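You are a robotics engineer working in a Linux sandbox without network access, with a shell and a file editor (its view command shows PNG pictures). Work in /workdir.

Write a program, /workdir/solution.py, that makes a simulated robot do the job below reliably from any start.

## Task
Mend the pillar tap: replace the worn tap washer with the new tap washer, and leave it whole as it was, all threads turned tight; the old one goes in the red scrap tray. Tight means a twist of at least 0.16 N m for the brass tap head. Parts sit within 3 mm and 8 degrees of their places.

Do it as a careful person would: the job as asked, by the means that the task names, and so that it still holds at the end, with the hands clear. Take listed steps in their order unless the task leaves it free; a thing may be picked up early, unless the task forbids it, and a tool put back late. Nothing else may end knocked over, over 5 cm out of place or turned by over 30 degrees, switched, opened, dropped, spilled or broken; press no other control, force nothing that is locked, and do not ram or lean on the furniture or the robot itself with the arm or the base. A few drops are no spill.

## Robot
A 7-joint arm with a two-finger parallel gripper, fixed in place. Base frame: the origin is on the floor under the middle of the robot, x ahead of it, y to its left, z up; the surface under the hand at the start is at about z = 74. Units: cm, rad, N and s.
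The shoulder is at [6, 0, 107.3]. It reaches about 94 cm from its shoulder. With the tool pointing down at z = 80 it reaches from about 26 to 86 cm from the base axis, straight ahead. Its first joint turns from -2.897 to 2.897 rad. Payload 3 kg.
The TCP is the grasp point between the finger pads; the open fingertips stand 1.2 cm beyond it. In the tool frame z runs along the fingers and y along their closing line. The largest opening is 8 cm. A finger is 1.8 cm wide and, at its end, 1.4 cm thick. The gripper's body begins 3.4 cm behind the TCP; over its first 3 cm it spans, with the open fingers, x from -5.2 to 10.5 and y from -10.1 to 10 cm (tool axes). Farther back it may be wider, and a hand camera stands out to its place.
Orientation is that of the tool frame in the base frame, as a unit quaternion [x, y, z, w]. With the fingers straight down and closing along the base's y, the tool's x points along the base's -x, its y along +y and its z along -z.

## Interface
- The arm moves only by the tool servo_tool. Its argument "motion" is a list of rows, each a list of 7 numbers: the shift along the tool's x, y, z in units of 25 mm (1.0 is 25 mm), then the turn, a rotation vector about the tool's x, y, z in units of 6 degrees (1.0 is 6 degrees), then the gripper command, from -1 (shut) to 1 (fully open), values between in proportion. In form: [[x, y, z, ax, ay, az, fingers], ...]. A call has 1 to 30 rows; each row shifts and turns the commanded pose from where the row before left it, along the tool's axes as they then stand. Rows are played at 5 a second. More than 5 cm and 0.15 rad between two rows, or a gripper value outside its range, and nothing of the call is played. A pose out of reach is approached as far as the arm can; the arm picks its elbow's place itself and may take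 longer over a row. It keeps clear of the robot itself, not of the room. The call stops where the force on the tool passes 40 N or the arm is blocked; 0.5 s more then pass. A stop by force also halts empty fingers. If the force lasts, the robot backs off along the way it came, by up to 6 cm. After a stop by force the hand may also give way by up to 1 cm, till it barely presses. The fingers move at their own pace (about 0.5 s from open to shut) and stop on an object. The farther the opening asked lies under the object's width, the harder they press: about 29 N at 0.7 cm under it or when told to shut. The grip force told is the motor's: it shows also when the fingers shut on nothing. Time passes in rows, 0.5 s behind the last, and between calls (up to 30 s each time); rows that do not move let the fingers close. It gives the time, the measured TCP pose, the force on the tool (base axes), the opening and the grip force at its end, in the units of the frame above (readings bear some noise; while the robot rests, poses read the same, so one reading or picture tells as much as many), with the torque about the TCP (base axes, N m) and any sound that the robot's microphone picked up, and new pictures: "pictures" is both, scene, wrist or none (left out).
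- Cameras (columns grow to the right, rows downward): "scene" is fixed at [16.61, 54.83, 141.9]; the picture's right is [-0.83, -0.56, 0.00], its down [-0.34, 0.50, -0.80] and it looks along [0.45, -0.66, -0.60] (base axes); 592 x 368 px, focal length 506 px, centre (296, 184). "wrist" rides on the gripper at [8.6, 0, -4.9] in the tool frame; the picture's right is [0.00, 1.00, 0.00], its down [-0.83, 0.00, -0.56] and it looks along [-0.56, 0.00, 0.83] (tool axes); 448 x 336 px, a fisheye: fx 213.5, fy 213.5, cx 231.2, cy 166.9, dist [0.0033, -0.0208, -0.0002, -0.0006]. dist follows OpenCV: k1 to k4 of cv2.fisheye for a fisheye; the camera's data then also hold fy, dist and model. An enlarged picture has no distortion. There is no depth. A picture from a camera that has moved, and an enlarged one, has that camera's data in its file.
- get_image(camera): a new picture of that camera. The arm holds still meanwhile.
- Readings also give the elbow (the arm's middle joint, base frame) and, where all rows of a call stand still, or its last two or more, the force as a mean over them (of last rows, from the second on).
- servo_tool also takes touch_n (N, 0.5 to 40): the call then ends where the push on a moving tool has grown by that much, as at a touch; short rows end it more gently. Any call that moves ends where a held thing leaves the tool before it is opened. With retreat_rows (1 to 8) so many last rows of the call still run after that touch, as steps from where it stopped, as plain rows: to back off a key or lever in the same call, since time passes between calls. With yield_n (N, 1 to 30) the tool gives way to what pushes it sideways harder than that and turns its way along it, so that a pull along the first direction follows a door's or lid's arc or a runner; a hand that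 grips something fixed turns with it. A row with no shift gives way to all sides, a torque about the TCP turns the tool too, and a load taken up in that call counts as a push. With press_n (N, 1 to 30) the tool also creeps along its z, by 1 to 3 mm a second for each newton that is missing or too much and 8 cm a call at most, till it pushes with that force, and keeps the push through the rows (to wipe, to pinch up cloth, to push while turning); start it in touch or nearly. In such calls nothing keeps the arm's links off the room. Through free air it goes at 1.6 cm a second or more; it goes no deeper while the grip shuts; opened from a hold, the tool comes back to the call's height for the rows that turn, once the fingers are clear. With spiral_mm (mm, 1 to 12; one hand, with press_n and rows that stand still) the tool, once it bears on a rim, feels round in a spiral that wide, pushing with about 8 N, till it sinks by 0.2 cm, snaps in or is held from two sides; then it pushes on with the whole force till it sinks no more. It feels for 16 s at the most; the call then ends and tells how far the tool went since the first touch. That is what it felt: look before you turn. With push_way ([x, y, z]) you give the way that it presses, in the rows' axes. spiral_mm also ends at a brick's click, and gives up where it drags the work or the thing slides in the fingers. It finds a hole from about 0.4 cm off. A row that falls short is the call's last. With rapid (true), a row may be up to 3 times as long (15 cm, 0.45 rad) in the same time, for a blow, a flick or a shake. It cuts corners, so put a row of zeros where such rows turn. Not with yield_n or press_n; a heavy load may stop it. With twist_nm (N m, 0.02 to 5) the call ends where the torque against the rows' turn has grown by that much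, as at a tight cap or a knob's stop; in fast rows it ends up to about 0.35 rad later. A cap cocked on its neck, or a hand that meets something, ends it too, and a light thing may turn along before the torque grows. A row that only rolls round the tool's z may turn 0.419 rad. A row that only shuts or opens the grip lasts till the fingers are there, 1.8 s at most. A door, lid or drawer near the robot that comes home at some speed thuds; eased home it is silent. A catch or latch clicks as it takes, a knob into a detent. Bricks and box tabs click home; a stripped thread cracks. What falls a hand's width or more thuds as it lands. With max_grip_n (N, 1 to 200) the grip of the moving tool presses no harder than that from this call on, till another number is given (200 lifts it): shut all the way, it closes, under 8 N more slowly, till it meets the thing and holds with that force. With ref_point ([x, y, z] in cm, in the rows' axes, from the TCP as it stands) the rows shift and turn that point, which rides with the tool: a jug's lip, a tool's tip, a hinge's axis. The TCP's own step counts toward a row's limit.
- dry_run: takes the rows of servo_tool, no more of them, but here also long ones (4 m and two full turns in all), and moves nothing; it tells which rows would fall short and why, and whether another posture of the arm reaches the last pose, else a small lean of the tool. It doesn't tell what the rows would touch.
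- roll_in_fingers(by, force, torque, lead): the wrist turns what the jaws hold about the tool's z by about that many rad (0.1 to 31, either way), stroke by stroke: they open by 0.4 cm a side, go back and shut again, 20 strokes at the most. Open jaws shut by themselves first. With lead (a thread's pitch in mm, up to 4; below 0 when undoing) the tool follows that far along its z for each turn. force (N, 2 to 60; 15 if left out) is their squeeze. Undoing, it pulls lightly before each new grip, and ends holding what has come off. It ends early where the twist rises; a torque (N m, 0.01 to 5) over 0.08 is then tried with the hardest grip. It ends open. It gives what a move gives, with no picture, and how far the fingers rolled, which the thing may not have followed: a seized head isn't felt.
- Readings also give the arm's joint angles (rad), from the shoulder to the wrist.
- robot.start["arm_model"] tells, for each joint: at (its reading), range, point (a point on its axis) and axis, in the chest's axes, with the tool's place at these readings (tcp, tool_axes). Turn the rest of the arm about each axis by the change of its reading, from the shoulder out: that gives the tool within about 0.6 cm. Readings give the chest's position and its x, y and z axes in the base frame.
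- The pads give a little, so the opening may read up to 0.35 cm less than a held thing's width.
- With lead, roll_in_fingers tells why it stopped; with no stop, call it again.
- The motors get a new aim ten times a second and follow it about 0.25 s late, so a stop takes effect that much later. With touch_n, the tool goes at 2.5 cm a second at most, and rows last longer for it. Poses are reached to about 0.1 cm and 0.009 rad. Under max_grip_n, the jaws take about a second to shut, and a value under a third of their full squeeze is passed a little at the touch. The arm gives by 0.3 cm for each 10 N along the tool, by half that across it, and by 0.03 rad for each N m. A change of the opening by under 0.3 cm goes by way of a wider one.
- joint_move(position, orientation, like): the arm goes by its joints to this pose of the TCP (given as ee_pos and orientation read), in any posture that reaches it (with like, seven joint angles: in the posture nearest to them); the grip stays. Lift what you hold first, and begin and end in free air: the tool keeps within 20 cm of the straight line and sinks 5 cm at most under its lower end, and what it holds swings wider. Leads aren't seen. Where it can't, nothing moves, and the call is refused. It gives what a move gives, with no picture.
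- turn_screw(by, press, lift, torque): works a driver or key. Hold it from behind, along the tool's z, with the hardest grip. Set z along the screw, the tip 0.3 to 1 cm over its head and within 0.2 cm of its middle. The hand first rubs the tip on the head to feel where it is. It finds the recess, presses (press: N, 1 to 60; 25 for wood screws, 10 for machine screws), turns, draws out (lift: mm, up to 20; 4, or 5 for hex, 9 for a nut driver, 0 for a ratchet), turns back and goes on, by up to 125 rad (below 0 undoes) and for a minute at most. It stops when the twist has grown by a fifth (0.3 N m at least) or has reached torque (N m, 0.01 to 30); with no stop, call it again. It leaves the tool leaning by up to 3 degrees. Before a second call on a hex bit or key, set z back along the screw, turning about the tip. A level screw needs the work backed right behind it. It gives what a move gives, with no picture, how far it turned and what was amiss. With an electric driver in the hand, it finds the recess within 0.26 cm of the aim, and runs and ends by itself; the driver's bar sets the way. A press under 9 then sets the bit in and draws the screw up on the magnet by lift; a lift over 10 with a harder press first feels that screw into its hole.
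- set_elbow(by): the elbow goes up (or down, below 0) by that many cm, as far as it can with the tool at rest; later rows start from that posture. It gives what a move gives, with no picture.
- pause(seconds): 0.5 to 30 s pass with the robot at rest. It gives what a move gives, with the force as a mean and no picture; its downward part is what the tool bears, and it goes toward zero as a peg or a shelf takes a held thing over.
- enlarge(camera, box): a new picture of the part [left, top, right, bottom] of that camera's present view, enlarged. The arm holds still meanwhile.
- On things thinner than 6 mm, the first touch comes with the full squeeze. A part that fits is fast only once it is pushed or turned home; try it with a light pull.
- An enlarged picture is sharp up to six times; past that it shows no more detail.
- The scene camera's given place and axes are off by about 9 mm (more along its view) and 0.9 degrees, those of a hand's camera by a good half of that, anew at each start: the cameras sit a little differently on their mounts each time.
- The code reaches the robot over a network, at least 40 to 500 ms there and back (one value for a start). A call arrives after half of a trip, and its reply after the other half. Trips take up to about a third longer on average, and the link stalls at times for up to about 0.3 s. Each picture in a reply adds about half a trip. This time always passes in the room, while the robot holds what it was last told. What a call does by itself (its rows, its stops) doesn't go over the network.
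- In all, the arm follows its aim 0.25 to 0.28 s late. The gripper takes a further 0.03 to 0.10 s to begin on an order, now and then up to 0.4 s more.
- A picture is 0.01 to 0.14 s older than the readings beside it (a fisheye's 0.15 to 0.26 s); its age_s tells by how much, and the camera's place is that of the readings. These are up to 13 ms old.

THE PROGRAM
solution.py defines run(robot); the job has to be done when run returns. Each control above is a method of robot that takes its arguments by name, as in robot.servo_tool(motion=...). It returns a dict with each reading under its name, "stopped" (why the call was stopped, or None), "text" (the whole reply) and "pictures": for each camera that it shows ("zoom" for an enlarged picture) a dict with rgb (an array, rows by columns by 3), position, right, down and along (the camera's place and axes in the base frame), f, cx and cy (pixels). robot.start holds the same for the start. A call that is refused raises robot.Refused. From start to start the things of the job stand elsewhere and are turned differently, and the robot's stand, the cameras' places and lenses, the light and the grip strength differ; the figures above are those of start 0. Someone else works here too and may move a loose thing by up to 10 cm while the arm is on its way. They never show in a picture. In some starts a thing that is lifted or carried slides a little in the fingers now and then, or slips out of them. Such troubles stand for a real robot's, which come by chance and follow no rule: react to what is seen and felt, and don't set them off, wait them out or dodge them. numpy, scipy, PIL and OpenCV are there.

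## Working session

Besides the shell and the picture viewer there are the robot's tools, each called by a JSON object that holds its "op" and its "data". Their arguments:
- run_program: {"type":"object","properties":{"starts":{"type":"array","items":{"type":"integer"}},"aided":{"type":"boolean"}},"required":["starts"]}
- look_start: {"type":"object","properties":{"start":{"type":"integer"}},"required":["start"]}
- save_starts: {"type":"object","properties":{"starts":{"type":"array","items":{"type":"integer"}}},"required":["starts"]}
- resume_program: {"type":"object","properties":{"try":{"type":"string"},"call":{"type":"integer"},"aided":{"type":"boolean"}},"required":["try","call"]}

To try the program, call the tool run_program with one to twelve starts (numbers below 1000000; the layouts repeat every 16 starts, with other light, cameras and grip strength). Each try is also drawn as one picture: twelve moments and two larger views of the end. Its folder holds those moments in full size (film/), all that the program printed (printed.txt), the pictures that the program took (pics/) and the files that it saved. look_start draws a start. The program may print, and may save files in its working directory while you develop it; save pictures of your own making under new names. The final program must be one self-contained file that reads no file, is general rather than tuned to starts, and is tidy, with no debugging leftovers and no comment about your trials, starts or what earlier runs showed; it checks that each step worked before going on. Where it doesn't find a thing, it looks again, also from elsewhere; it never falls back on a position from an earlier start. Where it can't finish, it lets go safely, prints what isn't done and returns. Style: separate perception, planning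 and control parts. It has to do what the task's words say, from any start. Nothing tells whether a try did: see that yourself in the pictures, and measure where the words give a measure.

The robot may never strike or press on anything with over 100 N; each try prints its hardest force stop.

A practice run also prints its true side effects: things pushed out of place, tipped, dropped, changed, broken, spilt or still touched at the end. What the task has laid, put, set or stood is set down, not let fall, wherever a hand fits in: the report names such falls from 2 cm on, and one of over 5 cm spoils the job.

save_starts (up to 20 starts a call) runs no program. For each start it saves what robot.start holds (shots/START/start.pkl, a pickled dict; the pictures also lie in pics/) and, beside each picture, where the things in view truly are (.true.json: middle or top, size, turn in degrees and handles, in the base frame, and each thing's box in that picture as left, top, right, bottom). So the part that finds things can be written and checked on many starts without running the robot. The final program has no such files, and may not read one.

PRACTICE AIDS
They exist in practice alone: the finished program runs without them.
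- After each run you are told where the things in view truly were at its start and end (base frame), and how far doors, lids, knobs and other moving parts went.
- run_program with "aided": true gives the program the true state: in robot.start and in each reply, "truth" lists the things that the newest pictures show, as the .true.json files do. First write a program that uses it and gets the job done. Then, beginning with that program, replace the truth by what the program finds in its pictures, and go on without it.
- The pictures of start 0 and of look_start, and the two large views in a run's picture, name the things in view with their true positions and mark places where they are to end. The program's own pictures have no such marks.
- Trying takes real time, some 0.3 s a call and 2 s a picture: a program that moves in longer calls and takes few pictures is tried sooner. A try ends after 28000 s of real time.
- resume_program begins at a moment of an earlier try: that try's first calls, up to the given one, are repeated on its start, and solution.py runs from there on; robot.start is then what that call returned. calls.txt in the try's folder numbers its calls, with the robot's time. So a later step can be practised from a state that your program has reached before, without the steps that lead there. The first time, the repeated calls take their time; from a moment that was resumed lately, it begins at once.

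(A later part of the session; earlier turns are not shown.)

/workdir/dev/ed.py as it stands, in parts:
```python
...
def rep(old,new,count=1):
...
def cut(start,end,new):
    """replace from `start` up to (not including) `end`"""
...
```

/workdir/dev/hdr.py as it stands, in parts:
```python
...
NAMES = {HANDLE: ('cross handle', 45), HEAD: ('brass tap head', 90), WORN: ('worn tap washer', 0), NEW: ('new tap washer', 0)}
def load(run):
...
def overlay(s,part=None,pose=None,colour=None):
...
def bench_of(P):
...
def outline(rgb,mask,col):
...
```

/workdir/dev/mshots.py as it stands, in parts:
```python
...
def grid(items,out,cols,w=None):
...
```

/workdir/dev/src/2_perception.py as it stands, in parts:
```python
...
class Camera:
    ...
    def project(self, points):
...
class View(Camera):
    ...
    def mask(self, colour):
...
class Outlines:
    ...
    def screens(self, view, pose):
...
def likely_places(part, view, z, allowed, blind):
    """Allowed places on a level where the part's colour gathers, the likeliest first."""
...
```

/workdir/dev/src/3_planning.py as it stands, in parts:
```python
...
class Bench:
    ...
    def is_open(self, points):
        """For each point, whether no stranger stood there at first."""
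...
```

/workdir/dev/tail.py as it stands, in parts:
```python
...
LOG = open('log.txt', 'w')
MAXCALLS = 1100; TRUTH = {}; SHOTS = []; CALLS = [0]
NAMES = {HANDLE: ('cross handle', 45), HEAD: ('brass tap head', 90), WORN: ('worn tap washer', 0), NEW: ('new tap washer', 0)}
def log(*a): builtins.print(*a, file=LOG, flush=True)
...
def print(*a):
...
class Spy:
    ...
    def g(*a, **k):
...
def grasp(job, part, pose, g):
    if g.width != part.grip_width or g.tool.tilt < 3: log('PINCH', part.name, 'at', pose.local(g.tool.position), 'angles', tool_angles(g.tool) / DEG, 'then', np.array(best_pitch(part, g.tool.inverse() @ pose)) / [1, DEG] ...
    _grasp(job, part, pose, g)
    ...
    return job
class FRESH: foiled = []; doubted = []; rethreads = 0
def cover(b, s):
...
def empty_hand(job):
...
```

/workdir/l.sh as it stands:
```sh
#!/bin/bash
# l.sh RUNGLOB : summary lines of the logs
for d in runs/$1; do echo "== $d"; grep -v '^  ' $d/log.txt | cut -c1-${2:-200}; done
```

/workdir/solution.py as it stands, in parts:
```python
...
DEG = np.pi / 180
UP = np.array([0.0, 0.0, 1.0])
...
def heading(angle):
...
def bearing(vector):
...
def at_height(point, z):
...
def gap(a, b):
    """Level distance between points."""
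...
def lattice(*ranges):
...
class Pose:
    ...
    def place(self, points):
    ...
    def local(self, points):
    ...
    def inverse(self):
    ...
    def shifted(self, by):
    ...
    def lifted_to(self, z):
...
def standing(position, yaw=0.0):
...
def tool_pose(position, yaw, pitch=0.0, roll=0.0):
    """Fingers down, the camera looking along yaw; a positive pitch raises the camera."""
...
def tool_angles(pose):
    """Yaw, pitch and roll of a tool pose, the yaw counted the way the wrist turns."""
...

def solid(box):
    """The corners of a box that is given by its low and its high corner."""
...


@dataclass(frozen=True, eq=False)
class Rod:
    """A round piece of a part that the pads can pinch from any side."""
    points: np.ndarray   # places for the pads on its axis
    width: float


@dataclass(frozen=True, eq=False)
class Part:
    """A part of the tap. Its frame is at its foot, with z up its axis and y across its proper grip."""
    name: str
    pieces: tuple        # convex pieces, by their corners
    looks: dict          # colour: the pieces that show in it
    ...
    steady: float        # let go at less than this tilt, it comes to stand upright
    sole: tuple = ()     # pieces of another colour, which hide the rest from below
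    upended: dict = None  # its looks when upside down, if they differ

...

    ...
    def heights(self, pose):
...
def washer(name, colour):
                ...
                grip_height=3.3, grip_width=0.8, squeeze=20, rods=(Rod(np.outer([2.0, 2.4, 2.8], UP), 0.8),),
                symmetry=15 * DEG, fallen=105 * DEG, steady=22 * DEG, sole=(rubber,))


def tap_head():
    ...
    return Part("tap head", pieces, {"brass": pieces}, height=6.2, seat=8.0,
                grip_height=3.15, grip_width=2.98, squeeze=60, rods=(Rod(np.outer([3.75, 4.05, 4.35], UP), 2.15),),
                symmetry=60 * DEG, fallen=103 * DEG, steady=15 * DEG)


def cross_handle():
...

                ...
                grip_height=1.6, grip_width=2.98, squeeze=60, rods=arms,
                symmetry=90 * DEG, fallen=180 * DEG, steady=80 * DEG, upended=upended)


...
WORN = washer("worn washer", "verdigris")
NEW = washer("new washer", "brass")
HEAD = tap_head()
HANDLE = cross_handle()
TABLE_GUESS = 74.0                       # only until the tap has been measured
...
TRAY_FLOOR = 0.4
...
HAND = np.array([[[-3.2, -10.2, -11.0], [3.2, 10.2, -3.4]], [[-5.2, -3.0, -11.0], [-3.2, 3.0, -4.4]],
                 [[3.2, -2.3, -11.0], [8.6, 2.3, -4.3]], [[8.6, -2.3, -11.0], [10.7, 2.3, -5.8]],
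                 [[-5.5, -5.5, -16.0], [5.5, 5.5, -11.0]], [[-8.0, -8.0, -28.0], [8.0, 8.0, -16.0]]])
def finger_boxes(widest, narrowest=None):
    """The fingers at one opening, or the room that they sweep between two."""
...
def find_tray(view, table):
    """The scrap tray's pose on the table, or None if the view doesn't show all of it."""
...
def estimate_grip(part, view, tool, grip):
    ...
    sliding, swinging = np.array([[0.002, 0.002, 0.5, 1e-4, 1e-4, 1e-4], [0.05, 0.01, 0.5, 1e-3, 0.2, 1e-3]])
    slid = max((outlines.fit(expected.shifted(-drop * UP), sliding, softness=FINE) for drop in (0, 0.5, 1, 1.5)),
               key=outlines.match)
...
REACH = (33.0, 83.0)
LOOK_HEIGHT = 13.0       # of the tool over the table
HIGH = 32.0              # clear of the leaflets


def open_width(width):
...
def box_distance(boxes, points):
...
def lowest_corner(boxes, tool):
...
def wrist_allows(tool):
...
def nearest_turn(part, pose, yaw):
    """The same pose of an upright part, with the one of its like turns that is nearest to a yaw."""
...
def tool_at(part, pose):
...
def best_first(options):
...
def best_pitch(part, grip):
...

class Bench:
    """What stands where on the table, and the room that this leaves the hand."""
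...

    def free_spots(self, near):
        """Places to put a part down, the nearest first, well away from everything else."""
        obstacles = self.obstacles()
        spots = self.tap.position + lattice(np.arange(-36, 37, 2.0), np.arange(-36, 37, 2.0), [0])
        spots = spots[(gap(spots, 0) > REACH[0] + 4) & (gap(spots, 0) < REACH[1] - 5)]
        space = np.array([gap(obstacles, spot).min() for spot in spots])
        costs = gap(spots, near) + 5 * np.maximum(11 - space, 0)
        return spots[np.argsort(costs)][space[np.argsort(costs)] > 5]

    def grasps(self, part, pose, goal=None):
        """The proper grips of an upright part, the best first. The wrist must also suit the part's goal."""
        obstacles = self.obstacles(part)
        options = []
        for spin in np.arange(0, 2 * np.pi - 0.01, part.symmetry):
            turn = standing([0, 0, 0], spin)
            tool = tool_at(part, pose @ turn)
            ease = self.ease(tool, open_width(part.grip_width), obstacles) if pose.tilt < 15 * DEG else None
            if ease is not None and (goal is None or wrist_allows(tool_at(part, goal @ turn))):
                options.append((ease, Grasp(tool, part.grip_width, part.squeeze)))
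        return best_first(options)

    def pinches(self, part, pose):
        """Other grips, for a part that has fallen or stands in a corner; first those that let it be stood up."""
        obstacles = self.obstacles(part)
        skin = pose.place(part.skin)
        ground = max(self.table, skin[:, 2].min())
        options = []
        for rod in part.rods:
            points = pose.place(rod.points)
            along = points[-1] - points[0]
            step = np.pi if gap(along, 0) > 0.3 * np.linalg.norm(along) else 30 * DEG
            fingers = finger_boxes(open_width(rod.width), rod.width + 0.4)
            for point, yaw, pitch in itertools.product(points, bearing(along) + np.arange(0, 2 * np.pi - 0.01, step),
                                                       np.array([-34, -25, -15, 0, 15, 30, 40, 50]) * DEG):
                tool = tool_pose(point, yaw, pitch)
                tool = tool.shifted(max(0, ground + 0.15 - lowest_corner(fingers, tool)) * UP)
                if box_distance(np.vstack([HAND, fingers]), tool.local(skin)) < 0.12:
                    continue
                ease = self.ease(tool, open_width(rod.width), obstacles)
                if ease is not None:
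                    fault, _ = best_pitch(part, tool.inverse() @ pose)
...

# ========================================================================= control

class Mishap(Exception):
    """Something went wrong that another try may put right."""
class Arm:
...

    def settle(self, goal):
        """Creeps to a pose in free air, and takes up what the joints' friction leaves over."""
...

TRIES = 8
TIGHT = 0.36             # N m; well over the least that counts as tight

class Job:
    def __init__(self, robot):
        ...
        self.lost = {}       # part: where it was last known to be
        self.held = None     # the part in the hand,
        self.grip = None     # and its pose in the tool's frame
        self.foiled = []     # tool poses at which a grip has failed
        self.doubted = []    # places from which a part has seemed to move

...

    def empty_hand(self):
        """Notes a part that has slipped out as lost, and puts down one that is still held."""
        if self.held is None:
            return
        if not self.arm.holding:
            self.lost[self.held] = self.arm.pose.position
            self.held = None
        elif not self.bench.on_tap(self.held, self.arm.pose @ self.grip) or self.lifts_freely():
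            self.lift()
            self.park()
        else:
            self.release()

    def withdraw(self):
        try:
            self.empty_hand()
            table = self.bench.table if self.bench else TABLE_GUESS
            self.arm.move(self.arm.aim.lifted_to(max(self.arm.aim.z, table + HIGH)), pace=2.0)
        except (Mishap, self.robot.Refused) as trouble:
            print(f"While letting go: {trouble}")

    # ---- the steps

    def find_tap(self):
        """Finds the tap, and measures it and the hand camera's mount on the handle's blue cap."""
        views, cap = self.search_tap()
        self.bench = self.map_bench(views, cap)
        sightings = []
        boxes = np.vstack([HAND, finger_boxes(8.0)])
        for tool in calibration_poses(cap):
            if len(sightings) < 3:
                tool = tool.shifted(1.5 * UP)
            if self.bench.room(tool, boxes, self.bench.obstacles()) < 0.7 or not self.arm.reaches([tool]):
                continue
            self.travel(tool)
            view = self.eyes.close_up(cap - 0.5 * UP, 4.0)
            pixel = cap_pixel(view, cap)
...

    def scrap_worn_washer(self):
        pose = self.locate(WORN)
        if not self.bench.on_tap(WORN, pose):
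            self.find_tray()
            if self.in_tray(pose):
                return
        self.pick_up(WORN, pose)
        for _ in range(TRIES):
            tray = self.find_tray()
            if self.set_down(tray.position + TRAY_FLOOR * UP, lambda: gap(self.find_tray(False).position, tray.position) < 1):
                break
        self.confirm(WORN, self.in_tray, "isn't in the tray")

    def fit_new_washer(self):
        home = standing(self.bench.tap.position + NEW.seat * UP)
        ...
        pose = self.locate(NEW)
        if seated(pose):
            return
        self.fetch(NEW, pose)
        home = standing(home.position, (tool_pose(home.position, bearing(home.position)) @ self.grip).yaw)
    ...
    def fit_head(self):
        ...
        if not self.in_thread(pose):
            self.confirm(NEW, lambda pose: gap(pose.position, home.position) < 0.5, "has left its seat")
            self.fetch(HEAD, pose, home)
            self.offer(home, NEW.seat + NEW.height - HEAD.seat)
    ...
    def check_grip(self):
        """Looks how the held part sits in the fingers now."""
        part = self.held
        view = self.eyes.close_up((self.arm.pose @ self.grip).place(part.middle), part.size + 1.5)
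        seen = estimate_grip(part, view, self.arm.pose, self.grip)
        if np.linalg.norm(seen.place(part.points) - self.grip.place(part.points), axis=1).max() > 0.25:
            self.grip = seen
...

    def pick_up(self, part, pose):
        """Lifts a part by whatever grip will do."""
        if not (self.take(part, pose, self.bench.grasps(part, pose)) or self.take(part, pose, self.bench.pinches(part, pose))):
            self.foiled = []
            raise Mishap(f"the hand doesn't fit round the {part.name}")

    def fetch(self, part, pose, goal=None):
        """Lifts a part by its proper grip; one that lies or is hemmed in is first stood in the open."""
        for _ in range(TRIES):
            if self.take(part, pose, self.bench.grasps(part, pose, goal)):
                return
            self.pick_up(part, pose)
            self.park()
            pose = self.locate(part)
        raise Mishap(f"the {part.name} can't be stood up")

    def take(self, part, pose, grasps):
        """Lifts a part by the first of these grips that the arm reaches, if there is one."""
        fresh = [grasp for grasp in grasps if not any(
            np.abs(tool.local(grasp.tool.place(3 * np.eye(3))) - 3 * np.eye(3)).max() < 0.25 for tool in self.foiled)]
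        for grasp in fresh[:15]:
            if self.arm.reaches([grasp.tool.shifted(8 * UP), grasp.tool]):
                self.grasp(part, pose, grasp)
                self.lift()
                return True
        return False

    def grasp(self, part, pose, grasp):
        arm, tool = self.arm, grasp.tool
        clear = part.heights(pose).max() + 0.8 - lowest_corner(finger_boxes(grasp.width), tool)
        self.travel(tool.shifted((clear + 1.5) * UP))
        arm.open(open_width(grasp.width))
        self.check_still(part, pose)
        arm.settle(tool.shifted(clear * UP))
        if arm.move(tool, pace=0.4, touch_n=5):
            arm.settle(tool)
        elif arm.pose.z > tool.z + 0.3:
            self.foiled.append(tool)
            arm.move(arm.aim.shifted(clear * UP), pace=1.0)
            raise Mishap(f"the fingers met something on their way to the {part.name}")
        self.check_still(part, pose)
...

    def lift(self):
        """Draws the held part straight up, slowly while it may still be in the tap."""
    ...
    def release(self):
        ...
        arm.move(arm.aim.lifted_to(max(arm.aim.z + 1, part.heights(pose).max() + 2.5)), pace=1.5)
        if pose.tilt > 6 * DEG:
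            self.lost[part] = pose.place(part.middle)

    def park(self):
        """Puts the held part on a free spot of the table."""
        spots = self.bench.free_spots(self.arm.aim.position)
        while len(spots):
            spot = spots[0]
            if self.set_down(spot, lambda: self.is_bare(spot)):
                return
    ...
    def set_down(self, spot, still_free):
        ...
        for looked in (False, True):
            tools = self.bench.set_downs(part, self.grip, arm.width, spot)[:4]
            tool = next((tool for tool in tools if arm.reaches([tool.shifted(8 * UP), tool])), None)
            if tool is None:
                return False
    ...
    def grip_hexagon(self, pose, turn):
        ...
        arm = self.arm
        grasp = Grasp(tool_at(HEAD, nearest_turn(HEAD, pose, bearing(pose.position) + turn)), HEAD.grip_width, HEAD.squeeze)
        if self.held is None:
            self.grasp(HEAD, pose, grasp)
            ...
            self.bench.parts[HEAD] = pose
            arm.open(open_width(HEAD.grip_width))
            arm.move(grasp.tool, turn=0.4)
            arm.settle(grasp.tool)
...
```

```bash
cd /workdir && cat > tmp/e.py <<'E'
import sys; sys.path.insert(0,'dev')
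from ed import *
rep("""rods=(Rod(np.outer([3.75, 4.05, 4.35], UP), 2.15),),
                symmetry=60 * DEG, fallen=103 * DEG, steady=15 * DEG)""","""rods=(Rod(np.outer([3.75, 4.05, 4.35, 4.65], UP), 2.15),),
                symmetry=60 * DEG, fallen=103 * DEG, steady=20 * DEG, balance=2.2)""")
rep("""    sole: tuple = () ""","""    balance: float       # height of its centre of mass
    sole: tuple = () """)
rep("fallen=105 * DEG, steady=22 * DEG, sole","fallen=105 * DEG, steady=22 * DEG, balance=1.0, sole")
rep("steady=80 * DEG, upended","steady=80 * DEG, balance=1.0, upended")
rep("for drop in (0, 0.5, 1, 1.5)),","for drop in np.arange(0, 2.6, 0.5)),")
cut("@dataclass\nclass Grasp:","class Bench:",'''@dataclass
class Grasp:
    tool: Pose
    opening: float
    width: float = None      # at which the fingers should stop; None where the part turns as they shut


def proper_grasp(part, pose):
    return Grasp(tool_at(part, pose), open_width(part.grip_width), part.grip_width)


''')
cut("    def free_spots(self, near):","\n\n# ========================================================================= control" if False else None,'''    def free_spots(self, near):
        """Places to put a part down, the best first: close by, in easy reach and well away from everything else."""
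        obstacles = self.obstacles()
        spots = self.tap.position + lattice(np.arange(-36, 37, 2.0), np.arange(-36, 37, 2.0), [0])
        spots = spots[(gap(spots, 0) > REACH[0] + 4) & (gap(spots, 0) < REACH[1] - 5)]
        space = np.array([gap(obstacles, spot).min() for spot in spots])
        costs = gap(spots, near) + 5 * np.maximum(11 - space, 0) + 0.7 * np.maximum(abs(gap(spots, 0) - 55) - 8, 0)
        return spots[np.argsort(costs)][space[np.argsort(costs)] > 5]

    def grasps(self, part, pose, goal=None):
        """The proper grips of an upright part, the best first. The wrist must also suit the part's goal."""
        obstacles = self.obstacles(part)
        options = []
        for spin in np.arange(0, 2 * np.pi - 0.01, part.symmetry):
            turn = standing([0, 0, 0], spin)
            grasp = proper_grasp(part, pose @ turn)
            ease = self.ease(grasp.tool, grasp.opening, obstacles) if pose.tilt < 15 * DEG else None
            if ease is not None and (goal is None or wrist_allows(tool_at(part, goal @ turn))):
                options.append((ease, grasp))
        return best_first(options)

    def over_ground(self, tool, skin):
        """The tool, raised till the fingertips clear what a part lies on."""
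        ground = max(self.table, skin[:, 2].min())
        return tool.shifted(max(0, ground + 0.15 - lowest_corner(finger_boxes(0.0), tool)) * UP)

    def pinches(self, part, pose):
        """Other grips, for a part that has fallen or stands in a corner; first those that let it be stood up."""
        obstacles = self.obstacles(part)
        skin = pose.place(part.skin)
        options = []
        for rod in part.rods:
            points = pose.place(rod.points)
            along = points[-1] - points[0]
            step = np.pi if gap(along, 0) > 0.3 * np.linalg.norm(along) else 30 * DEG
            opening = open_width(rod.width)
            boxes = np.vstack([HAND, finger_boxes(opening, rod.width + 0.4)])
            for point, turn, pitch in itertools.product(points, np.arange(0, 2 * np.pi - 0.01, step), PITCHES):
                tool = self.over_ground(tool_pose(point, bearing(along) + turn, pitch), skin)
                ease = self.ease(tool, opening, obstacles) if box_distance(boxes, tool.local(skin)) > 0.12 else None
                if ease is not None:
                    fault, _ = best_pitch(part, tool.inverse() @ pose)
                    score = ease - 5 * min(fault, 2) - 0.3 * gap(point, points[0])
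                    options.append((score, Grasp(tool, opening, rod.width)))
        return best_first(options)

    def grabs(self, part, pose):
        """Grips round the middle of a part from any side, which only serve to get it out of a corner."""
        obstacles = self.obstacles(part)
        skin = pose.place(part.skin)
        options = []
        for yaw, pitch in itertools.product(np.arange(0, 360, 15) * DEG, PITCHES):
            tool = self.over_ground(tool_pose(pose.place(part.balance * UP), yaw, pitch), skin)
            ahead, across, _ = standing(tool.position, yaw).local(skin).T
            passed = across[abs(ahead) < 1.3 + 3 * abs(np.sin(pitch))]
            tool = tool.shifted((passed.min() + passed.max()) / 2 * heading(yaw + np.pi / 2))
            opening = open_width(np.ptp(passed))
            ease = self.ease(tool, opening, obstacles) if box_distance(HAND, tool.local(skin)) > 0.3 else None
            if ease is not None:
                options.append((ease - 0.5 * opening, Grasp(tool, opening)))
        return best_first(options)

    def set_downs(self, part, grip, width, spot, pitch=None):
        """Tool poses that stand a held part on a spot, or put it there at a given pitch; the best first.

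        A part that can't be stood from this grip is laid across the line of the arm, where the next grip can.
        """
        obstacles = self.obstacles()
        fault, pitch = best_pitch(part, grip) if pitch is None else (0, pitch)
        options = []
        for turn in (np.arange(-90, 181, 15) if fault < 1 else np.array([75, 90, 105])) * DEG:
            tool = tool_pose(spot, bearing(spot) + turn, pitch)
            held = tool @ grip
            tool = tool.shifted(at_height(spot - held.place(part.middle), spot[2] - part.heights(held).min()))
            ease = self.ease(tool, open_width(width), obstacles)
            if ease is not None:
                options.append((ease, tool))
        return best_first(options)
''')
rep("""HIGH = 32.0              # clear of the leaflets
""","""HIGH = 32.0              # clear of the leaflets
PITCHES = np.array([-34, -25, -15, 0, 15, 30, 40, 50]) * DEG    # as far as the hand can lean at the table
""")
# ---- job
rep("TRIES = 8\n","TRIES = 20\n")
rep("""        self.grip = None     # and its pose in the tool's frame
""","""        self.grip = None     # its pose in the tool's frame,
        self.lean = None     # and, where that pose is unsure, the pitch at which it was picked up
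        self.dropped = set()  # parts that have fallen to where they are
""")
cut("    def empty_hand(self):","    # ---- the steps",'''    def empty_hand(self):
        """Notes a part that has slipped out as lost, and puts down one that is still held."""
        part = self.held
        if part is None:
            return
        if not self.arm.holding:
            self.lost[part] = self.arm.pose.position
            self.dropped.add(part)
            self.held = None
        elif not self.bench.on_tap(part, self.arm.pose @ self.grip) or self.lifts_freely():
            self.check_grip()
            self.lift()
            self.park()
        else:
            self.release()

    def withdraw(self):
        """Lets go of whatever is held, on a free spot or else straight below, and takes the hand up."""
        arm = self.arm
        table = self.bench.table if self.bench else TABLE_GUESS

        def lower():
            if arm.holding:
                arm.move(arm.aim.lifted_to(table), pace=0.4, touch_n=2.5)
                arm.open(open_width(arm.width))

        def rise():
            arm.move(arm.aim.lifted_to(max(arm.aim.z, table + HIGH)), pace=2.0)

        for step in (self.empty_hand, lower, rise):
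            try:
                step()
            except (Mishap, self.robot.Refused) as trouble:
                print(f"While letting go: {trouble}")

''')
cut("    def scrap_worn_washer(self):","    def fit_new_washer(self):",'''    def scrap_worn_washer(self):
        pose = self.locate(WORN)
        if not self.bench.on_tap(WORN, pose):
            self.find_tray()
            if self.in_tray(pose) and WORN not in self.dropped:
                return
        self.dropped.discard(WORN)
        self.pick_up(WORN, pose)
        tray = self.find_tray().position
        if not self.set_down(tray + TRAY_FLOOR * UP, lambda: gap(self.find_tray(go=False).position, tray) < 1):
            raise Mishap("the tray has moved or has no room for the hand")
        self.confirm(WORN, self.in_tray, "isn't in the tray")

''')
rep("""        if seated(pose):
            return
""","""        if seated(pose) and NEW not in self.dropped:
            return
""")
rep("""            self.confirm(NEW, lambda pose: gap(pose.position, home.position) < 0.5, "has left its seat")
""","""            if not self.bench.on_tap(HEAD, pose):
                self.fit_new_washer()      # sees that it is still seated
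""")
cut("    def pick_up(self, part, pose):","    def lift(self):",'''    def pick_up(self, part, pose):
        """Lifts a part by whatever grip will do."""
        bench = self.bench
        if not any(self.take(part, pose, grips(part, pose)) for grips in (bench.grasps, bench.pinches, bench.grabs)):
            self.foiled = []
            raise Mishap(f"the hand doesn't fit round the {part.name}")

    def fetch(self, part, pose, goal=None):
        """Lifts a part by its proper grip; one that lies or is hemmed in is first stood in the open."""
        for _ in range(5):
            if self.take(part, pose, self.bench.grasps(part, pose, goal)):
                return
            self.pick_up(part, pose)
            self.park()
            pose = self.locate(part)
        raise Mishap(f"the {part.name} can't be stood up")

    def take(self, part, pose, grasps):
        """Lifts a part by the first of these grips that the arm reaches, if there is one."""
        for grasp in grasps:
            if not any(alike(grasp.tool, tool) for tool in self.foiled) and self.arm.comes_down_to(grasp.tool):
                self.grasp(part, pose, grasp)
                self.lift()
                return True
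        return False

    def grasp(self, part, pose, grasp):
        arm, tool = self.arm, grasp.tool
        clear = part.heights(pose).max() + 0.8 - lowest_corner(finger_boxes(grasp.opening), tool)
        self.travel(tool.shifted((clear + 1.5) * UP))
        arm.open(grasp.opening)
        self.check_still(part, pose)
        arm.settle(tool.shifted(clear * UP))
        if arm.move(tool, pace=0.4, touch_n=5):
            arm.settle(tool)
        elif arm.pose.z > tool.z + 0.3:
            self.foiled.append(tool)
            arm.move(arm.aim.shifted(clear * UP), pace=1.0)
            raise Mishap(f"the fingers met something on their way to the {part.name}")
        self.check_still(part, pose)
        self.shut_on(part, pose, grasp)

    def shut_on(self, part, pose, grasp):
        arm = self.arm
        miss = grasp.tool.local(arm.pose.position) * [part is not HANDLE, 0, 1]    # the pads centre the part
        arm.close(part.squeeze)
        if not arm.holding or abs(arm.width - (grasp.width or arm.width)) > 0.3:
            self.foiled.append(grasp.tool)
            arm.open(max(open_width(arm.width), grasp.opening))
            raise Mishap(f"the fingers didn't shut on the {part.name}")
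        self.held, self.grip = part, (grasp.tool.inverse() @ pose).shifted(-miss)
        self.lean = None if grasp.width else tool_angles(grasp.tool)[1]
        self.bench.parts.pop(part, None)

''')
rep("""        self.held = None
        arm.open(open_width(arm.width))
        arm.move(arm.aim.lifted_to(max(arm.aim.z + 1""","""        self.held = None
        self.dropped.discard(part)
        arm.open(open_width(arm.width))
        arm.move(arm.aim.lifted_to(max(arm.aim.z + 1""")
rep("""        if pose.tilt > 6 * DEG:
            self.lost[part]""","""        if pose.tilt > 6 * DEG or self.lean is not None:
            self.lost[part]""")
rep("""        spots = self.bench.free_spots(self.arm.aim.position)
""","""        spots = self.bench.free_spots(self.arm.aim.position)
        if self.lean is not None or best_pitch(self.held, self.grip)[0] > 1:
            spots = spots[gap(spots, self.arm.aim.position) > 7]     # it won't be easier to stand up where it lay
""")
rep("""            tools = self.bench.set_downs(part, self.grip, arm.width, spot)[:4]
            tool = next((tool for tool in tools if arm.reaches([tool.shifted(8 * UP), tool])), None)
""","""            tool = next(filter(arm.comes_down_to, self.bench.set_downs(part, self.grip, arm.width, spot, self.lean)), None)
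""")
rep("""        part = self.held
        view = self.eyes.close_up((self.arm.pose""","""        part = self.held
        if self.lean is not None:
            return
        view = self.eyes.close_up((self.arm.pose""")
rep("""        grasp = Grasp(tool_at(HEAD, nearest_turn(HEAD, pose, bearing(pose.position) + turn)), HEAD.grip_width, HEAD.squeeze)
""","""        grasp = proper_grasp(HEAD, nearest_turn(HEAD, pose, bearing(pose.position) + turn))
""")
rep("            arm.open(open_width(HEAD.grip_width))\n","            arm.open(grasp.opening)\n")
rep("""    def settle(self, goal):""","""    def comes_down_to(self, tool):
        return self.reaches([tool.shifted(8 * UP), tool])

    def settle(self, goal):""")
rep("""def solid(box):""","""def alike(one, other):
    \"\"\"Whether two poses are nearly the same.\"\"\"
    probes = 3 * np.eye(3)
    return np.abs(one.place(probes) - other.place(probes)).max() < 0.25


def solid(box):""")
E
python tmp/e.py
python - <<'E'
p='/workdir/dev/tail.py'; s=open(p).read()
s=s.replace("class FRESH: foiled = []; doubted = []; ","class FRESH: foiled = []; doubted = []; lean = None; dropped = set(); ")
s=s.replace("log('PINCH', part.name,","log('PINCH' if g.width else f'GRAB open {g.opening:.1f}', part.name,")
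s=s.replace("MAXCALLS = 1100","MAXCALLS = 1500")
open(p,'w').write(s)
E
bash build.sh dev - 026_start1 606; grep -c . solution.py; head -3 runs/026_start1/calls.txt; tail -2 runs/026_start1/calls.txt
```

```text
1416
1 0.2 s get_image
2 0.5 s get_image
3 1.5 s servo_tool
666 932.4 s enlarge
667 935.7 s servo_tool
```

{"op": "resume_program", "data": {"try": "026_start1", "call": 606, "aided": true}}

```text
start 1: the program ran to its end; ended at 2347 s after 894 calls; force stops 0; side effects: none; picture: runs/027_start1/film.png
truly, at the start (base frame, cm): new tap washer middle [62.8, 23.5, 75.7], turned -51.0 degrees; brass tap head middle [66.8, 14.0, 85.1], turned -90.0 degrees; cross handle middle [66.8, 14.0, 88.2], turned -90.0 degrees; scrap tray top [61.9, -5.3, 74.4], turned -117.0 degrees
truly, at the end (base frame, cm): new tap washer middle [44.7, 26.3, 75.7], turned 20.0 degrees; brass tap head middle [70.5, 36.7, 77.0], turned 51.0 degrees; cross handle middle [50.7, 14.1, 75.0], turned -105.0 degrees; worn tap washer middle [66.7, 13.9, 82.9], turned -69.0 degrees; scrap tray top [61.9, -5.3, 74.4], turned -117.0 degrees; red seal middle [56.8, -20.5, 74.6], turned -90.0 degrees; red scrap tray middle [61.9, -5.3, 74.9], turned -117.0 degrees; trap body middle [68.2, -19.5, 77.6], turned 0.0 degrees; black sealing ring middle [57.8, -30.0, 75.2], turned -90.0 degrees; seal rest middle [57.8, -30.0, 74.5], turned -90.0 degrees; trap bottom middle [67.8, -30.0, 76.6], turned -90.0 degrees; tap leaflet middle [86.8, 4.2, 87.3], turned -86.0 degrees
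While trying to screw the head in tight: the new washer doesn't go into its place
While trying to screw the head in tight: the part slipped out of the fingers
While trying to screw the head in tight: the new washer has moved
While trying to screw the head in tight: the new washer isn't in sight
LLS[0] > MAXCALLS: raise RuntimeError('too many calls')
                            ^^^^^^^^^^^^^^^^^^^^^^^^^^^^^^^^^^^^
RuntimeEr
```

```bash
cd /workdir; bash l.sh '027*'
```

```text
== runs/027_start1
STEP screw the head in tight POINT call=606 t=833.7
ESTt tap head at call 615 None  match=0.00 0.1s
ESTs tap head at call 615 None  match=0.00 0.7s
ESTs tap head at call 626 [68.6  36.84 74.5 ] err=[ 0.22 -0.02 -0.24] tilt=43.3/45 dyaw=-14.6 match=0.95 3.6s
ESTt new washer at call 633 None  match=0.00 0.0s
ESTs new washer at call 633 None  match=0.00 0.9s
ESTs new washer at call 643 [63.01 23.47 73.93] err=[ 0.18 -0.03 -0.07] tilt=0.9/0 dyaw=-6.6 match=0.95 1.8s
GRIP new washer at call 666 shift=[-0.   -0.   -0.15] swing=[ 0. -0.  0.] new err=[0.08 0.01 0.02] tilt=0.1/0 dyaw=-6.3 old err=[ 0.08  0.01 -0.12] tilt=0.1/0 dyaw=-6.3 match=0.95 0.2s
SAY While trying to screw the head in tight: the new washer doesn't go into its place
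STEP screw the head in tight POINT call=673 t=960.7
GRIP new washer at call 676 shift=[-1.02 -0.03 -0.63] swing=[-0.01  7.14  0.  ] new err=[ 1.13  0.17 -0.78] tilt=8.1/1 dyaw=0.1 old err=[ 0.13 -0.01 -1.38] tilt=0.9/1 dyaw=-0.1 match=0.87 1.9s
GRIP new washer at call 683 shift=[ 0.76 -0.03 -0.58] swing=[-0.    7.69  0.  ] new err=[ 0.3   0.33 -0.15] tilt=7.3/8 dyaw=-0.7 old err=[ 0.74  1.04 -0.63] tilt=0.4/8 dyaw=-0.8 match=0.85 1.8s
SAY While trying to screw the head in tight: the part slipped out of the fingers
STEP screw the head in tight POINT call=685 t=978.7
ESTt tap head at call 693 [68.43 36.91 74.74] err=[ 0.08  0.01 -0.04] tilt=44.2/45 dyaw=1.7 match=0.96 0.6s
ESTs new washer at call 701 [54.94 28.67 73.99] err=[ 0.11  0.03 -0.01] tilt=1.4/0 dyaw=-0.6 match=0.69 2.0s
GRIP new washer at call 719 shift=[-0.  -0.  -0.2] swing=[-0. -0.  0.] new err=[-0.   -0.02  0.14] tilt=0.1/0 dyaw=-0.4 old err=[-0.   -0.02 -0.06] tilt=0.1/0 dyaw=-0.4 match=0.95 0.3s
SAY While trying to screw the head in tight: the new washer doesn't go into its place
STEP screw the head in tight POINT call=726 t=1058.1
GRIP new washer at call 729 shift=[-1.   -0.04 -0.4 ] swing=[-0.    9.23  0.  ] new err=[ 1.02  0.18 -0.77] tilt=9.6/2 dyaw=-0.6 old err=[ 0.03  0.01 -1.17] tilt=0.4/2 dyaw=-0.2 match=0.85 1.3s
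SAY While trying to screw the head in tight: the part slipped out of the fingers
STEP screw the head in tight POINT call=733 t=1068.8
ESTt tap head at call 741 [68.45 36.93 74.73] err=[ 0.1   0.03 -0.05] tilt=44.3/45 dyaw=2.7 match=0.96 0.5s
ESTs new washer at call 750 None  match=0.00 1.2s
ESTs new washer at call 778 [56.84 13.22 75.29] err=[ 0.07 -0.05 -0.04] tilt=108.3/105 dyaw=5.2 match=0.86 2.2s
GRAB open 5.0 new washer at [-0.45  0.19  1.18] angles [15.  0.  0.] then [2.01 7.5 ]
ESTs new washer at call 815 None  match=0.00 1.1s
ESTs new washer at call 843 [47.66  1.29 75.31] err=[ 0.06 -0.04 -0.03] tilt=108.3/105 dyaw=-5.5 match=0.85 1.6s
PINCH new washer at [-1.16  0.12  2.41] angles [ 72.17 -34.     0.  ] then [ 0.65 60.  ]
SAY While trying to screw the head in tight: the new washer has moved
STEP screw the head in tight POINT call=857 t=1268.3
ESTt tap head at call 865 [68.46 36.93 74.72] err=[ 0.11  0.03 -0.05] tilt=44.1/45 dyaw=1.6 match=0.96 0.4s
ESTt new washer at call 871 [47.68  1.27 75.37] err=[ 0.05 -0.04  0.02] tilt=109.0/105 dyaw=-6.6 match=0.89 0.2s
PINCH new washer at [-1.12  0.11  2.41] angles [ 70.57 -34.     0.  ] then [ 0.68 60.  ]
GRIP new washer at call 889 shift=[-0.02 -0.    0.01] swing=[-0.  0. -0.] new err=[ 0.04  0.01 -0.04] tilt=14.8/10 dyaw=0.7 old err=[ 0.04  0.01 -0.02] tilt=14.8/10 dyaw=0.7 match=0.87 0.4s
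ESTs new washer at call 905 None  match=0.66 2.3s
ESTs new washer at call 912 None  match=0.00 1.3s
SAY While trying to screw the head in tight: the new washer isn't in sight
STEP screw the head in tight POINT call=938 t=1404.5
ESTt tap head at call 945 [68.44 36.93 74.72] err=[ 0.09  0.03 -0.06] tilt=44.2/45 dyaw=1.8 match=0.96 0.3s
ESTs new washer at call 953 [46.81 -1.8  73.99] err=[ 0.1   0.01 -0.01] tilt=0.8/0 dyaw=-2.5 match=0.82 1.9s
GRIP new washer at call 970 shift=[-0.  -0.  -0.1] swing=[ 0. -0.  0.] new err=[0.08 0.06 0.13] tilt=0.4/0 dyaw=-2.5 old err=[0.08 0.06 0.03] tilt=0.4/0 dyaw=-2.5 match=0.95 0.3s
SAY While trying to screw the head in tight: the new washer doesn't go into its place
STEP screw the head in tight POINT call=977 t=1487.4
ESTt tap head at call 989 [68.44 36.93 74.73] err=[ 0.1   0.03 -0.05] tilt=44.3/45 dyaw=2.4 match=0.96 0.4s
ESTt new washer at call 996 None  match=0.00 0.0s
ESTs new washer at call 996 None  match=0.00 1.2s
ESTs new washer at call 1005 [53.07 11.47 75.34] err=[0.09 0.03 0.02] tilt=108.0/105 dyaw=-4.7 match=0.82 2.7s
SAY While trying to screw the head in tight: the new washer has moved
STEP screw the head in tight POINT call=1020 t=1544.6
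ESTt tap head at call 1028 [68.42 36.91 74.72] err=[ 0.08  0.01 -0.06] tilt=44.4/45 dyaw=3.1 match=0.96 0.3s
ESTt new washer at call 1034 [53.1  11.41 75.28] err=[ 0.12 -0.01 -0.03] tilt=107.6/105 dyaw=-3.5 match=0.81 0.4s
GRIP new washer at call 1048 shift=[0. 0. 0.] swing=[0. 0. 0.] new err=[ 0.08  0.12 -0.06] tilt=105.3/102 dyaw=-0.3 old err=[ 0.08  0.12 -0.06] tilt=105.3/102 dyaw=-0.3 match=0.51 1.1s
ESTs new washer at call 1064 [46.63 -1.74 75.31] err=[ 0.02  0.03 -0.02] tilt=108.2/105 dyaw=5.5 match=0.85 2.2s
PINCH new washer at [-1.11  0.21  2.43] angles [76.11 50.    0.  ] then [  0.83 -40.  ]
GRIP new washer at call 1079 shift=[-0.03 -0.   -0.03] swing=[-0.  0.  0.] new err=[0.05 0.01 0.08] tilt=18.3/15 dyaw=-6.1 old err=[0.05 0.01 0.04] tilt=18.3/15 dyaw=-6.1 match=0.72 2.8s
ESTs new washer at call 1095 [46.68 -0.41 73.97] err=[ 0.06 -0.   -0.03] tilt=0.5/0 dyaw=-4.1 match=0.85 2.8s
GRIP new washer at call 1112 shift=[-0.   -0.   -0.12] swing=[ 0. -0.  0.] new err=[ 0.   -0.03  0.11] tilt=0.2/1 dyaw=-4.1 old err=[ 0.   -0.02 -0.01] tilt=0.2/1 dyaw=-4.1 match=0.95 0.6s
SAY While trying to screw the head in tight: the new washer doesn't go into its place
STEP screw the head in tight POINT call=1119 t=1723.9
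GRIP new washer at call 1122 shift=[-1.08 -0.02 -0.43] swing=[ 0.    9.23 -0.  ] new err=[ 1.15  0.17 -0.86] tilt=9.7/1 dyaw=-0.7 old err=[ 0.08 -0.03 -1.28] tilt=0.5/1 dyaw=-0.3 match=0.88 1.9s
GRIP new washer at call 1129 shift=[ 0.79 -0.04 -0.66] swing=[-0.01  5.57  0.  ] new err=[-0.02  0.4  -0.13] tilt=5.1/9 dyaw=0.1 old err=[-0.25  1.26 -0.65] tilt=0.6/9 dyaw=0.2 match=0.87 2.2s
ESTt tap head at call 1145 [68.44 36.93 74.73] err=[ 0.09  0.03 -0.05] tilt=44.2/45 dyaw=2.3 match=0.96 0.5s
ESTt new washer at call 1151 [54.65 27.99 74.02] err=[ 0.05 -0.02  0.02] tilt=0.2/0 dyaw=1.1 match=0.94 0.2s
GRIP new washer at call 1169 shift=[-0.   -0.   -0.13] swing=[ 0. -0.  0.] new err=[0.03 0.05 0.12] tilt=0.3/0 dyaw=0.8 old err=[ 0.03  0.05 -0.  ] tilt=0.3/0 dyaw=0.8 match=0.95 0.4s
SAY While trying to screw the head in tight: the new washer doesn't go into its place
STEP screw the head in tight POINT call=1176 t=1826.6
GRIP new washer at call 1179 shift=[-0.82 -0.03 -0.48] swing=[ 0.    8.28 -0.  ] new err=[ 0.93  0.19 -0.67] tilt=8.6/1 dyaw=0.1 old err=[ 0.12  0.06 -1.14] tilt=0.3/1 dyaw=-0.1 match=0.90 2.2s
GRIP new washer at call 1186 shift=[ 0.   -0.    0.01] swing=[ 0.  0. -0.] new err=[ 0.54  0.81 -0.58] tilt=0.9/7 dyaw=0.1 old err=[ 0.54  0.81 -0.56] tilt=0.9/7 dyaw=0.1 match=0.84 2.8s
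ESTt tap head at call 1200 [68.44 36.93 74.74] err=[ 0.1   0.03 -0.04] tilt=44.2/45 dyaw=2.1 match=0.96 0.6s
ESTt new washer at call 1206 [54.35 27.22 74.02] err=[0.06 0.02 0.02] tilt=0.2/0 dyaw=-1.2 match=0.88 0.4s
SAY While trying to screw the head in tight: the part slipped out of the fingers
STEP screw the head in tight POINT call=1224 t=1897.1
ESTt tap head at call 1232 [68.44 36.93 74.71] err=[ 0.09  0.03 -0.07] tilt=44.1/45 dyaw=0.7 match=0.96 0.7s
ESTs new washer at call 1242 None  match=0.00 1.4s
ESTs new washer at call 1258 [50.57 17.79 75.38] err=[-0.02  0.05  0.03] tilt=108.9/105 dyaw=1.8 match=0.88 2.4s
GRIP new washer at call 1277 shift=[-0.01 -0.    0.09] swing=[0. 0. 0.] new err=[-0.   -0.   -0.13] tilt=104.1/100 dyaw=-3.6 old err=[-0.   -0.   -0.04] tilt=104.1/100 dyaw=-3.6 match=0.85 2.1s
ESTs new washer at call 1294 None  match=0.00 1.5s
ESTs new washer at call 1308 [44.61 27.43 75.31] err=[ 0.12 -0.03 -0.02] tilt=108.0/105 dyaw=6.9 match=0.85 2.3s
PINCH new washer at [-1.12  0.07  2.44] angles [-75.44  50.     0.  ] then [  0.82 -40.  ]
SAY While trying to screw the head in tight: the part slipped out of the fingers
STEP screw the head in tight POINT call=1325 t=2062.7
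ESTt tap head at call 1333 [68.44 36.93 74.72] err=[ 0.09  0.03 -0.06] tilt=44.2/45 dyaw=2.0 match=0.96 0.6s
ESTs new washer at call 1341 [39.29 21.35 75.3 ] err=[-0.04 -0.07 -0.02] tilt=107.9/105 dyaw=-0.1 match=0.91 2.2s
GRIP new washer at call 1362 shift=[-0.   -0.    0.07] swing=[ 0.  0. -0.] new err=[-0.01 -0.08 -0.1 ] tilt=105.7/102 dyaw=-3.8 old err=[-0.01 -0.08 -0.03] tilt=105.7/102 dyaw=-3.8 match=0.84 2.0s
SAY While trying to screw the head in tight: the part slipped out of the fingers
STEP screw the head in tight POINT call=1366 t=2118.2
ESTt tap head at call 1374 [68.46 36.93 74.74] err=[ 0.11  0.03 -0.04] tilt=44.2/45 dyaw=2.2 match=0.96 0.6s
ESTs new washer at call 1382 [46.13 26.47 75.27] err=[ 0.01 -0.03 -0.06] tilt=108.2/105 dyaw=3.1 match=0.90 2.5s
PINCH new washer at [-1.19  0.08  2.41] angles [ 67.55 -34.     0.  ] then [ 0.65 60.  ]
GRIP new washer at call 1403 shift=[-0.59  0.    0.34] swing=[-0.  0. -0.] new err=[ 0.07 -0.05 -0.55] tilt=14.0/10 dyaw=-1.1 old err=[ 0.07 -0.05  0.13] tilt=14.0/10 dyaw=-1.1 match=0.86 0.3s
ESTs new washer at call 1421 None  match=0.59 2.8s
ESTs new washer at call 1428 None  match=0.00 1.6s
SAY While trying to screw the head in tight: the new washer isn't in sight
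STEP screw the head in tight POINT call=1454 t=2260.6
ESTt tap head at call 1461 [68.43 36.94 74.73] err=[ 0.08  0.04 -0.05] tilt=44.3/45 dyaw=2.1 match=0.96 0.4s
ESTs new washer at call 1469 None  match=0.59 2.4s
ESTs new washer at call 1476 None  match=0.00 1.4s
Traceback (most recent call last):
RuntimeError: too many calls

SAY LLS[0] > MAXCALLS: raise RuntimeError('too many calls')
RuntimeError: too many calls
```

```bash
cd /workdir; cat > tmp/a.py <<'E'
exec(open('/workdir/dev/hdr.py').read())
S,P=load('027_start1')
print([(s['call'],s['tag'].split()[1][0]) for s in S if 690<s['call']<1025 or s['call']>1405])
def truth_pose(s,part):
    t=s['K'].get(NAMES[part][0]); return t
items=[]
for s in S:
    if s['call'] in (698,701,902,905,1418,1421,849,857,1012,1020,1466,1469): 
        items.append(overlay(s,None,None,'brass'))
grid(items,'tmp/o.png',4,360)
print(S[5]['K'].get('new tap washer'))
E
python tmp/a.py; grep -n -B3 'has moved' runs/027_start1/log.txt | cut -c1-150
```

```text
[(693, 'z'), (695, 'w'), (698, 'z'), (701, 'z'), (707, 'z'), (713, 'z'), (719, 'z'), (729, 'z'), (738, 'z'), (741, 'z'), (743, 'w'), (747, 'z'), (750, 'z'), (753, 'w'), (755, 'w'), (757, 'w'), (759, 'w'), (761, 'w'), (763, 'w'), (765, 'w'), (767, 'w'), (769, 'w'), (771, 'w'), (775, 'z'), (778, 'z'), (784, 'z'), (793, 'z'), (800, 'w'), (808, 'w'), (812, 'z'), (815, 'z'), (818, 'w'), (820, 'w'), (822, 'w'), (824, 'w'), (826, 'w'), (828, 'w'), (830, 'w'), (832, 'w'), (834, 'w'), (836, 'w'), (840, 'z'), (843, 'z'), (849, 'z'), (857, 'z'), (862, 'z'), (865, 'z'), (868, 'z'), (871, 'z'), (889, 'z'), (891, 'w'), (899, 'w'), (902, 'z'), (905, 'z'), (909, 'z'), (912, 'z'), (915, 'w'), (917, 'w'), (919, 'w'), (921, 'w'), (923, 'w'), (925, 'w'), (927, 'w'), (929, 'w'), (931, 'w'), (933, 'w'), (935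, 'w'), (937, 'w'), (938, 's'), (942, 'z'), (945, 'z'), (947, 'w'), (950, 'z'), (953, 'z'), (959, 'z'), (964, 'z'), (970, 'z'), (986, 'z'), (989, 'z'), (993, 'z'), (996, 'z'), (998, 'w'), (1002, 'z'), (1005, 'z'), (1011, 'z'), (1020, 'z'), (1407, 'w'), (1415, 'w'), (1418, 'z'), (1421, 'z'), (1425, 'z'), (1428, 'z'), (1431, 'w'), (1433, 'w'), (1435, 'w'), (1437, 'w'), (1439, 'w'), (1441, 'w'), (1443, 'w'), (1445, 'w'), (1447, 'w'), (1449, 'w'), (1451, 'w'), (1453, 'w'), (1454, 's'), (1458, 'z'), (1461, 'z'), (1463, 'w'), (1466, 'z'), (1469, 'z'), (1473, 'z'), (1476, 'z'), (1479, 'w'), (1481, 'w'), (1483, 'w'), (1485, 'w'), (1487, 'w'), (1489, 'w'), (1491, 'w'), (1493, 'w'), (1495, 'w'), (1497, 'w'), (1499, 'w')]
{'name': 'new tap washer', 'centre': [62.8, 23.5, 75.7], 'size': [2.3, 2.3, 3.4], 'yaw': -51.0, 'tilt': 0, 'foot_top_z': [74.0, 77.4]}
190-  854 n=8 {'touch_n': 5} p=[46.83 -1.22 75.63] a=[ 72.1 -34.    0. ] F=[-0.3, -0.5, -0.6] Tz=0.02 w=2.16 g=0.1 
191-  855 n=1  p=[46.83 -1.24 75.64] a=[ 72.1 -34.    0. ] F=[-0.2, -0.3, 0.2] Tz=0.0 w=2.16 g=0.0 
192-  still 0.98
193:SAY While trying to screw the head in tight: the new washer has moved
--
311-  1017 n=1  p=[55.68 11.56 75.41] a=[ 1.7 -0.1  0.2] F=[0.2, 0.3, -0.5] Tz=0.07 w=2.19 g=0.1 
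312-  1018 n=1  p=[55.73 11.54 75.42] a=[ 1.7 -0.1  0.2] F=[-0.3, -0.7, 1.0] Tz=0.03 w=2.19 g=0.1 
313-  still 0.20
314:SAY While trying to screw the head in tight: the new washer has moved
```

View /workdir/tmp/o.png

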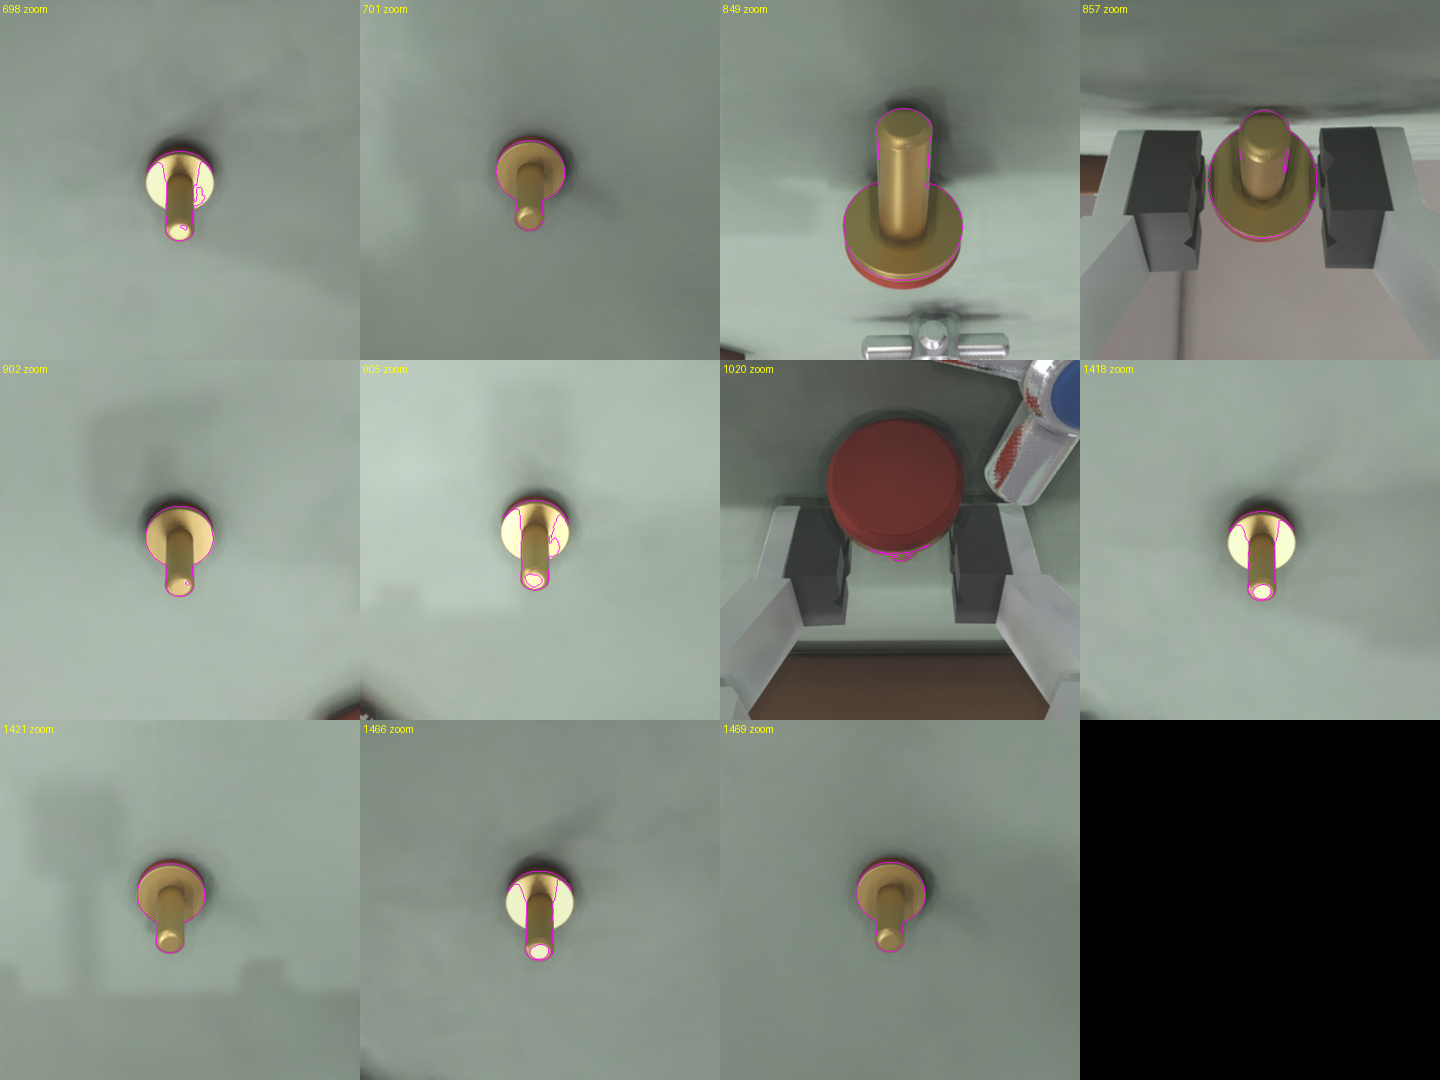

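```bash
cd /workdir && cat > tmp/a.py <<'E'
exec(open('/workdir/dev/hdr.py').read())
S,P=load('027_start1'); b=bench_of(P)
items=[]
for s in S:
    if s['call'] in (698,905,1418,1466):
        rgb=np.array(s['pic']['rgb']); v=s['view']; h,w=rgb.shape[:2]
        m=(rgb[...,1]>215); m[:h//3]=0; m[2*h//3:]=0; m[:,:w//3]=0; m[:,2*w//3:]=0
        m&=(v.hue[...,1]<-0.05)
        print(s['call'],m.sum(),np.percentile(rgb[m],[5,50,95],axis=0).tolist(),np.percentile(v.hue[m],[5,50,95],axis=0).round(2).tolist(), np.median(rgb.reshape(-1,3),axis=0))
    if s['call'] in (743,753,755,757,759,761,763,771,808,818,820,836):
        v=s['view']; t=s['K']['new tap washer']
        pl=likely_places(NEW,v,b.table+1.2,b.is_open,b.screens(NEW))
        rgb=np.array(s['pic']['rgb']).copy(); outline(rgb,v.mask('brass'),(255,0,255))
        c=v.project(np.array(t['centre'])).astype(int); cv2.circle(rgb,c.tolist(),20,(255,255,0),1)
        print(s['call'],t['centre'],b.is_open(np.array([t['centre']])),[p[:2].round(1).tolist() for p in pl])
        items.append((rgb,s['tag']))
grid(items,'tmp/o.png',4,400)
print(P['hues'])
E
python tmp/a.py
```

```text
698 2448 [[234.0, 223.0, 166.0], [242.0, 247.0, 192.0], [244.0, 248.0, 208.0]] [[0.05, -0.24], [0.06, -0.18], [0.13, -0.11]] [141. 151. 142.]
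743 [56.4, 11.7, 74.8] [ True] []
753 [56.4, 11.7, 74.8] [ True] []
755 [56.4, 11.7, 74.8] [ True] []
757 [56.4, 11.7, 74.8] [ True] []
759 [56.4, 11.7, 74.8] [ True] []
761 [56.4, 11.7, 74.8] [ True] []
763 [56.4, 11.7, 74.8] [ True] []
771 [56.4, 11.7, 74.8] [ True] [[56.2, 12.0]]
808 [47.1, -0.2, 74.8] [ True] []
818 [47.1, -0.2, 74.8] [ True] []
820 [47.1, -0.2, 74.8] [ True] []
836 [47.1, -0.2, 74.8] [ True] [[47.1, -0.1]]
905 2714 [[244.0, 227.0, 163.0], [255.0, 255.0, 199.0], [255.0, 255.0, 223.0]] [[0.07, -0.28], [0.08, -0.18], [0.15, -0.07]] [171. 185. 172.]
1418 2515 [[236.0, 224.0, 168.0], [247.0, 253.0, 206.0], [249.0, 254.0, 214.0]] [[0.05, -0.24], [0.05, -0.14], [0.14, -0.1]] [155. 169. 157.]
1466 2402 [[231.0, 223.0, 169.0], [237.0, 243.0, 198.0], [239.0, 244.0, 205.0]] [[0.05, -0.23], [0.05, -0.14], [0.11, -0.1]] [135. 145. 135.]
{'scene': array([-0.06, -0.1 ], dtype=float32), 'wrist': array([-0.07, -0.06], dtype=float32)}
```

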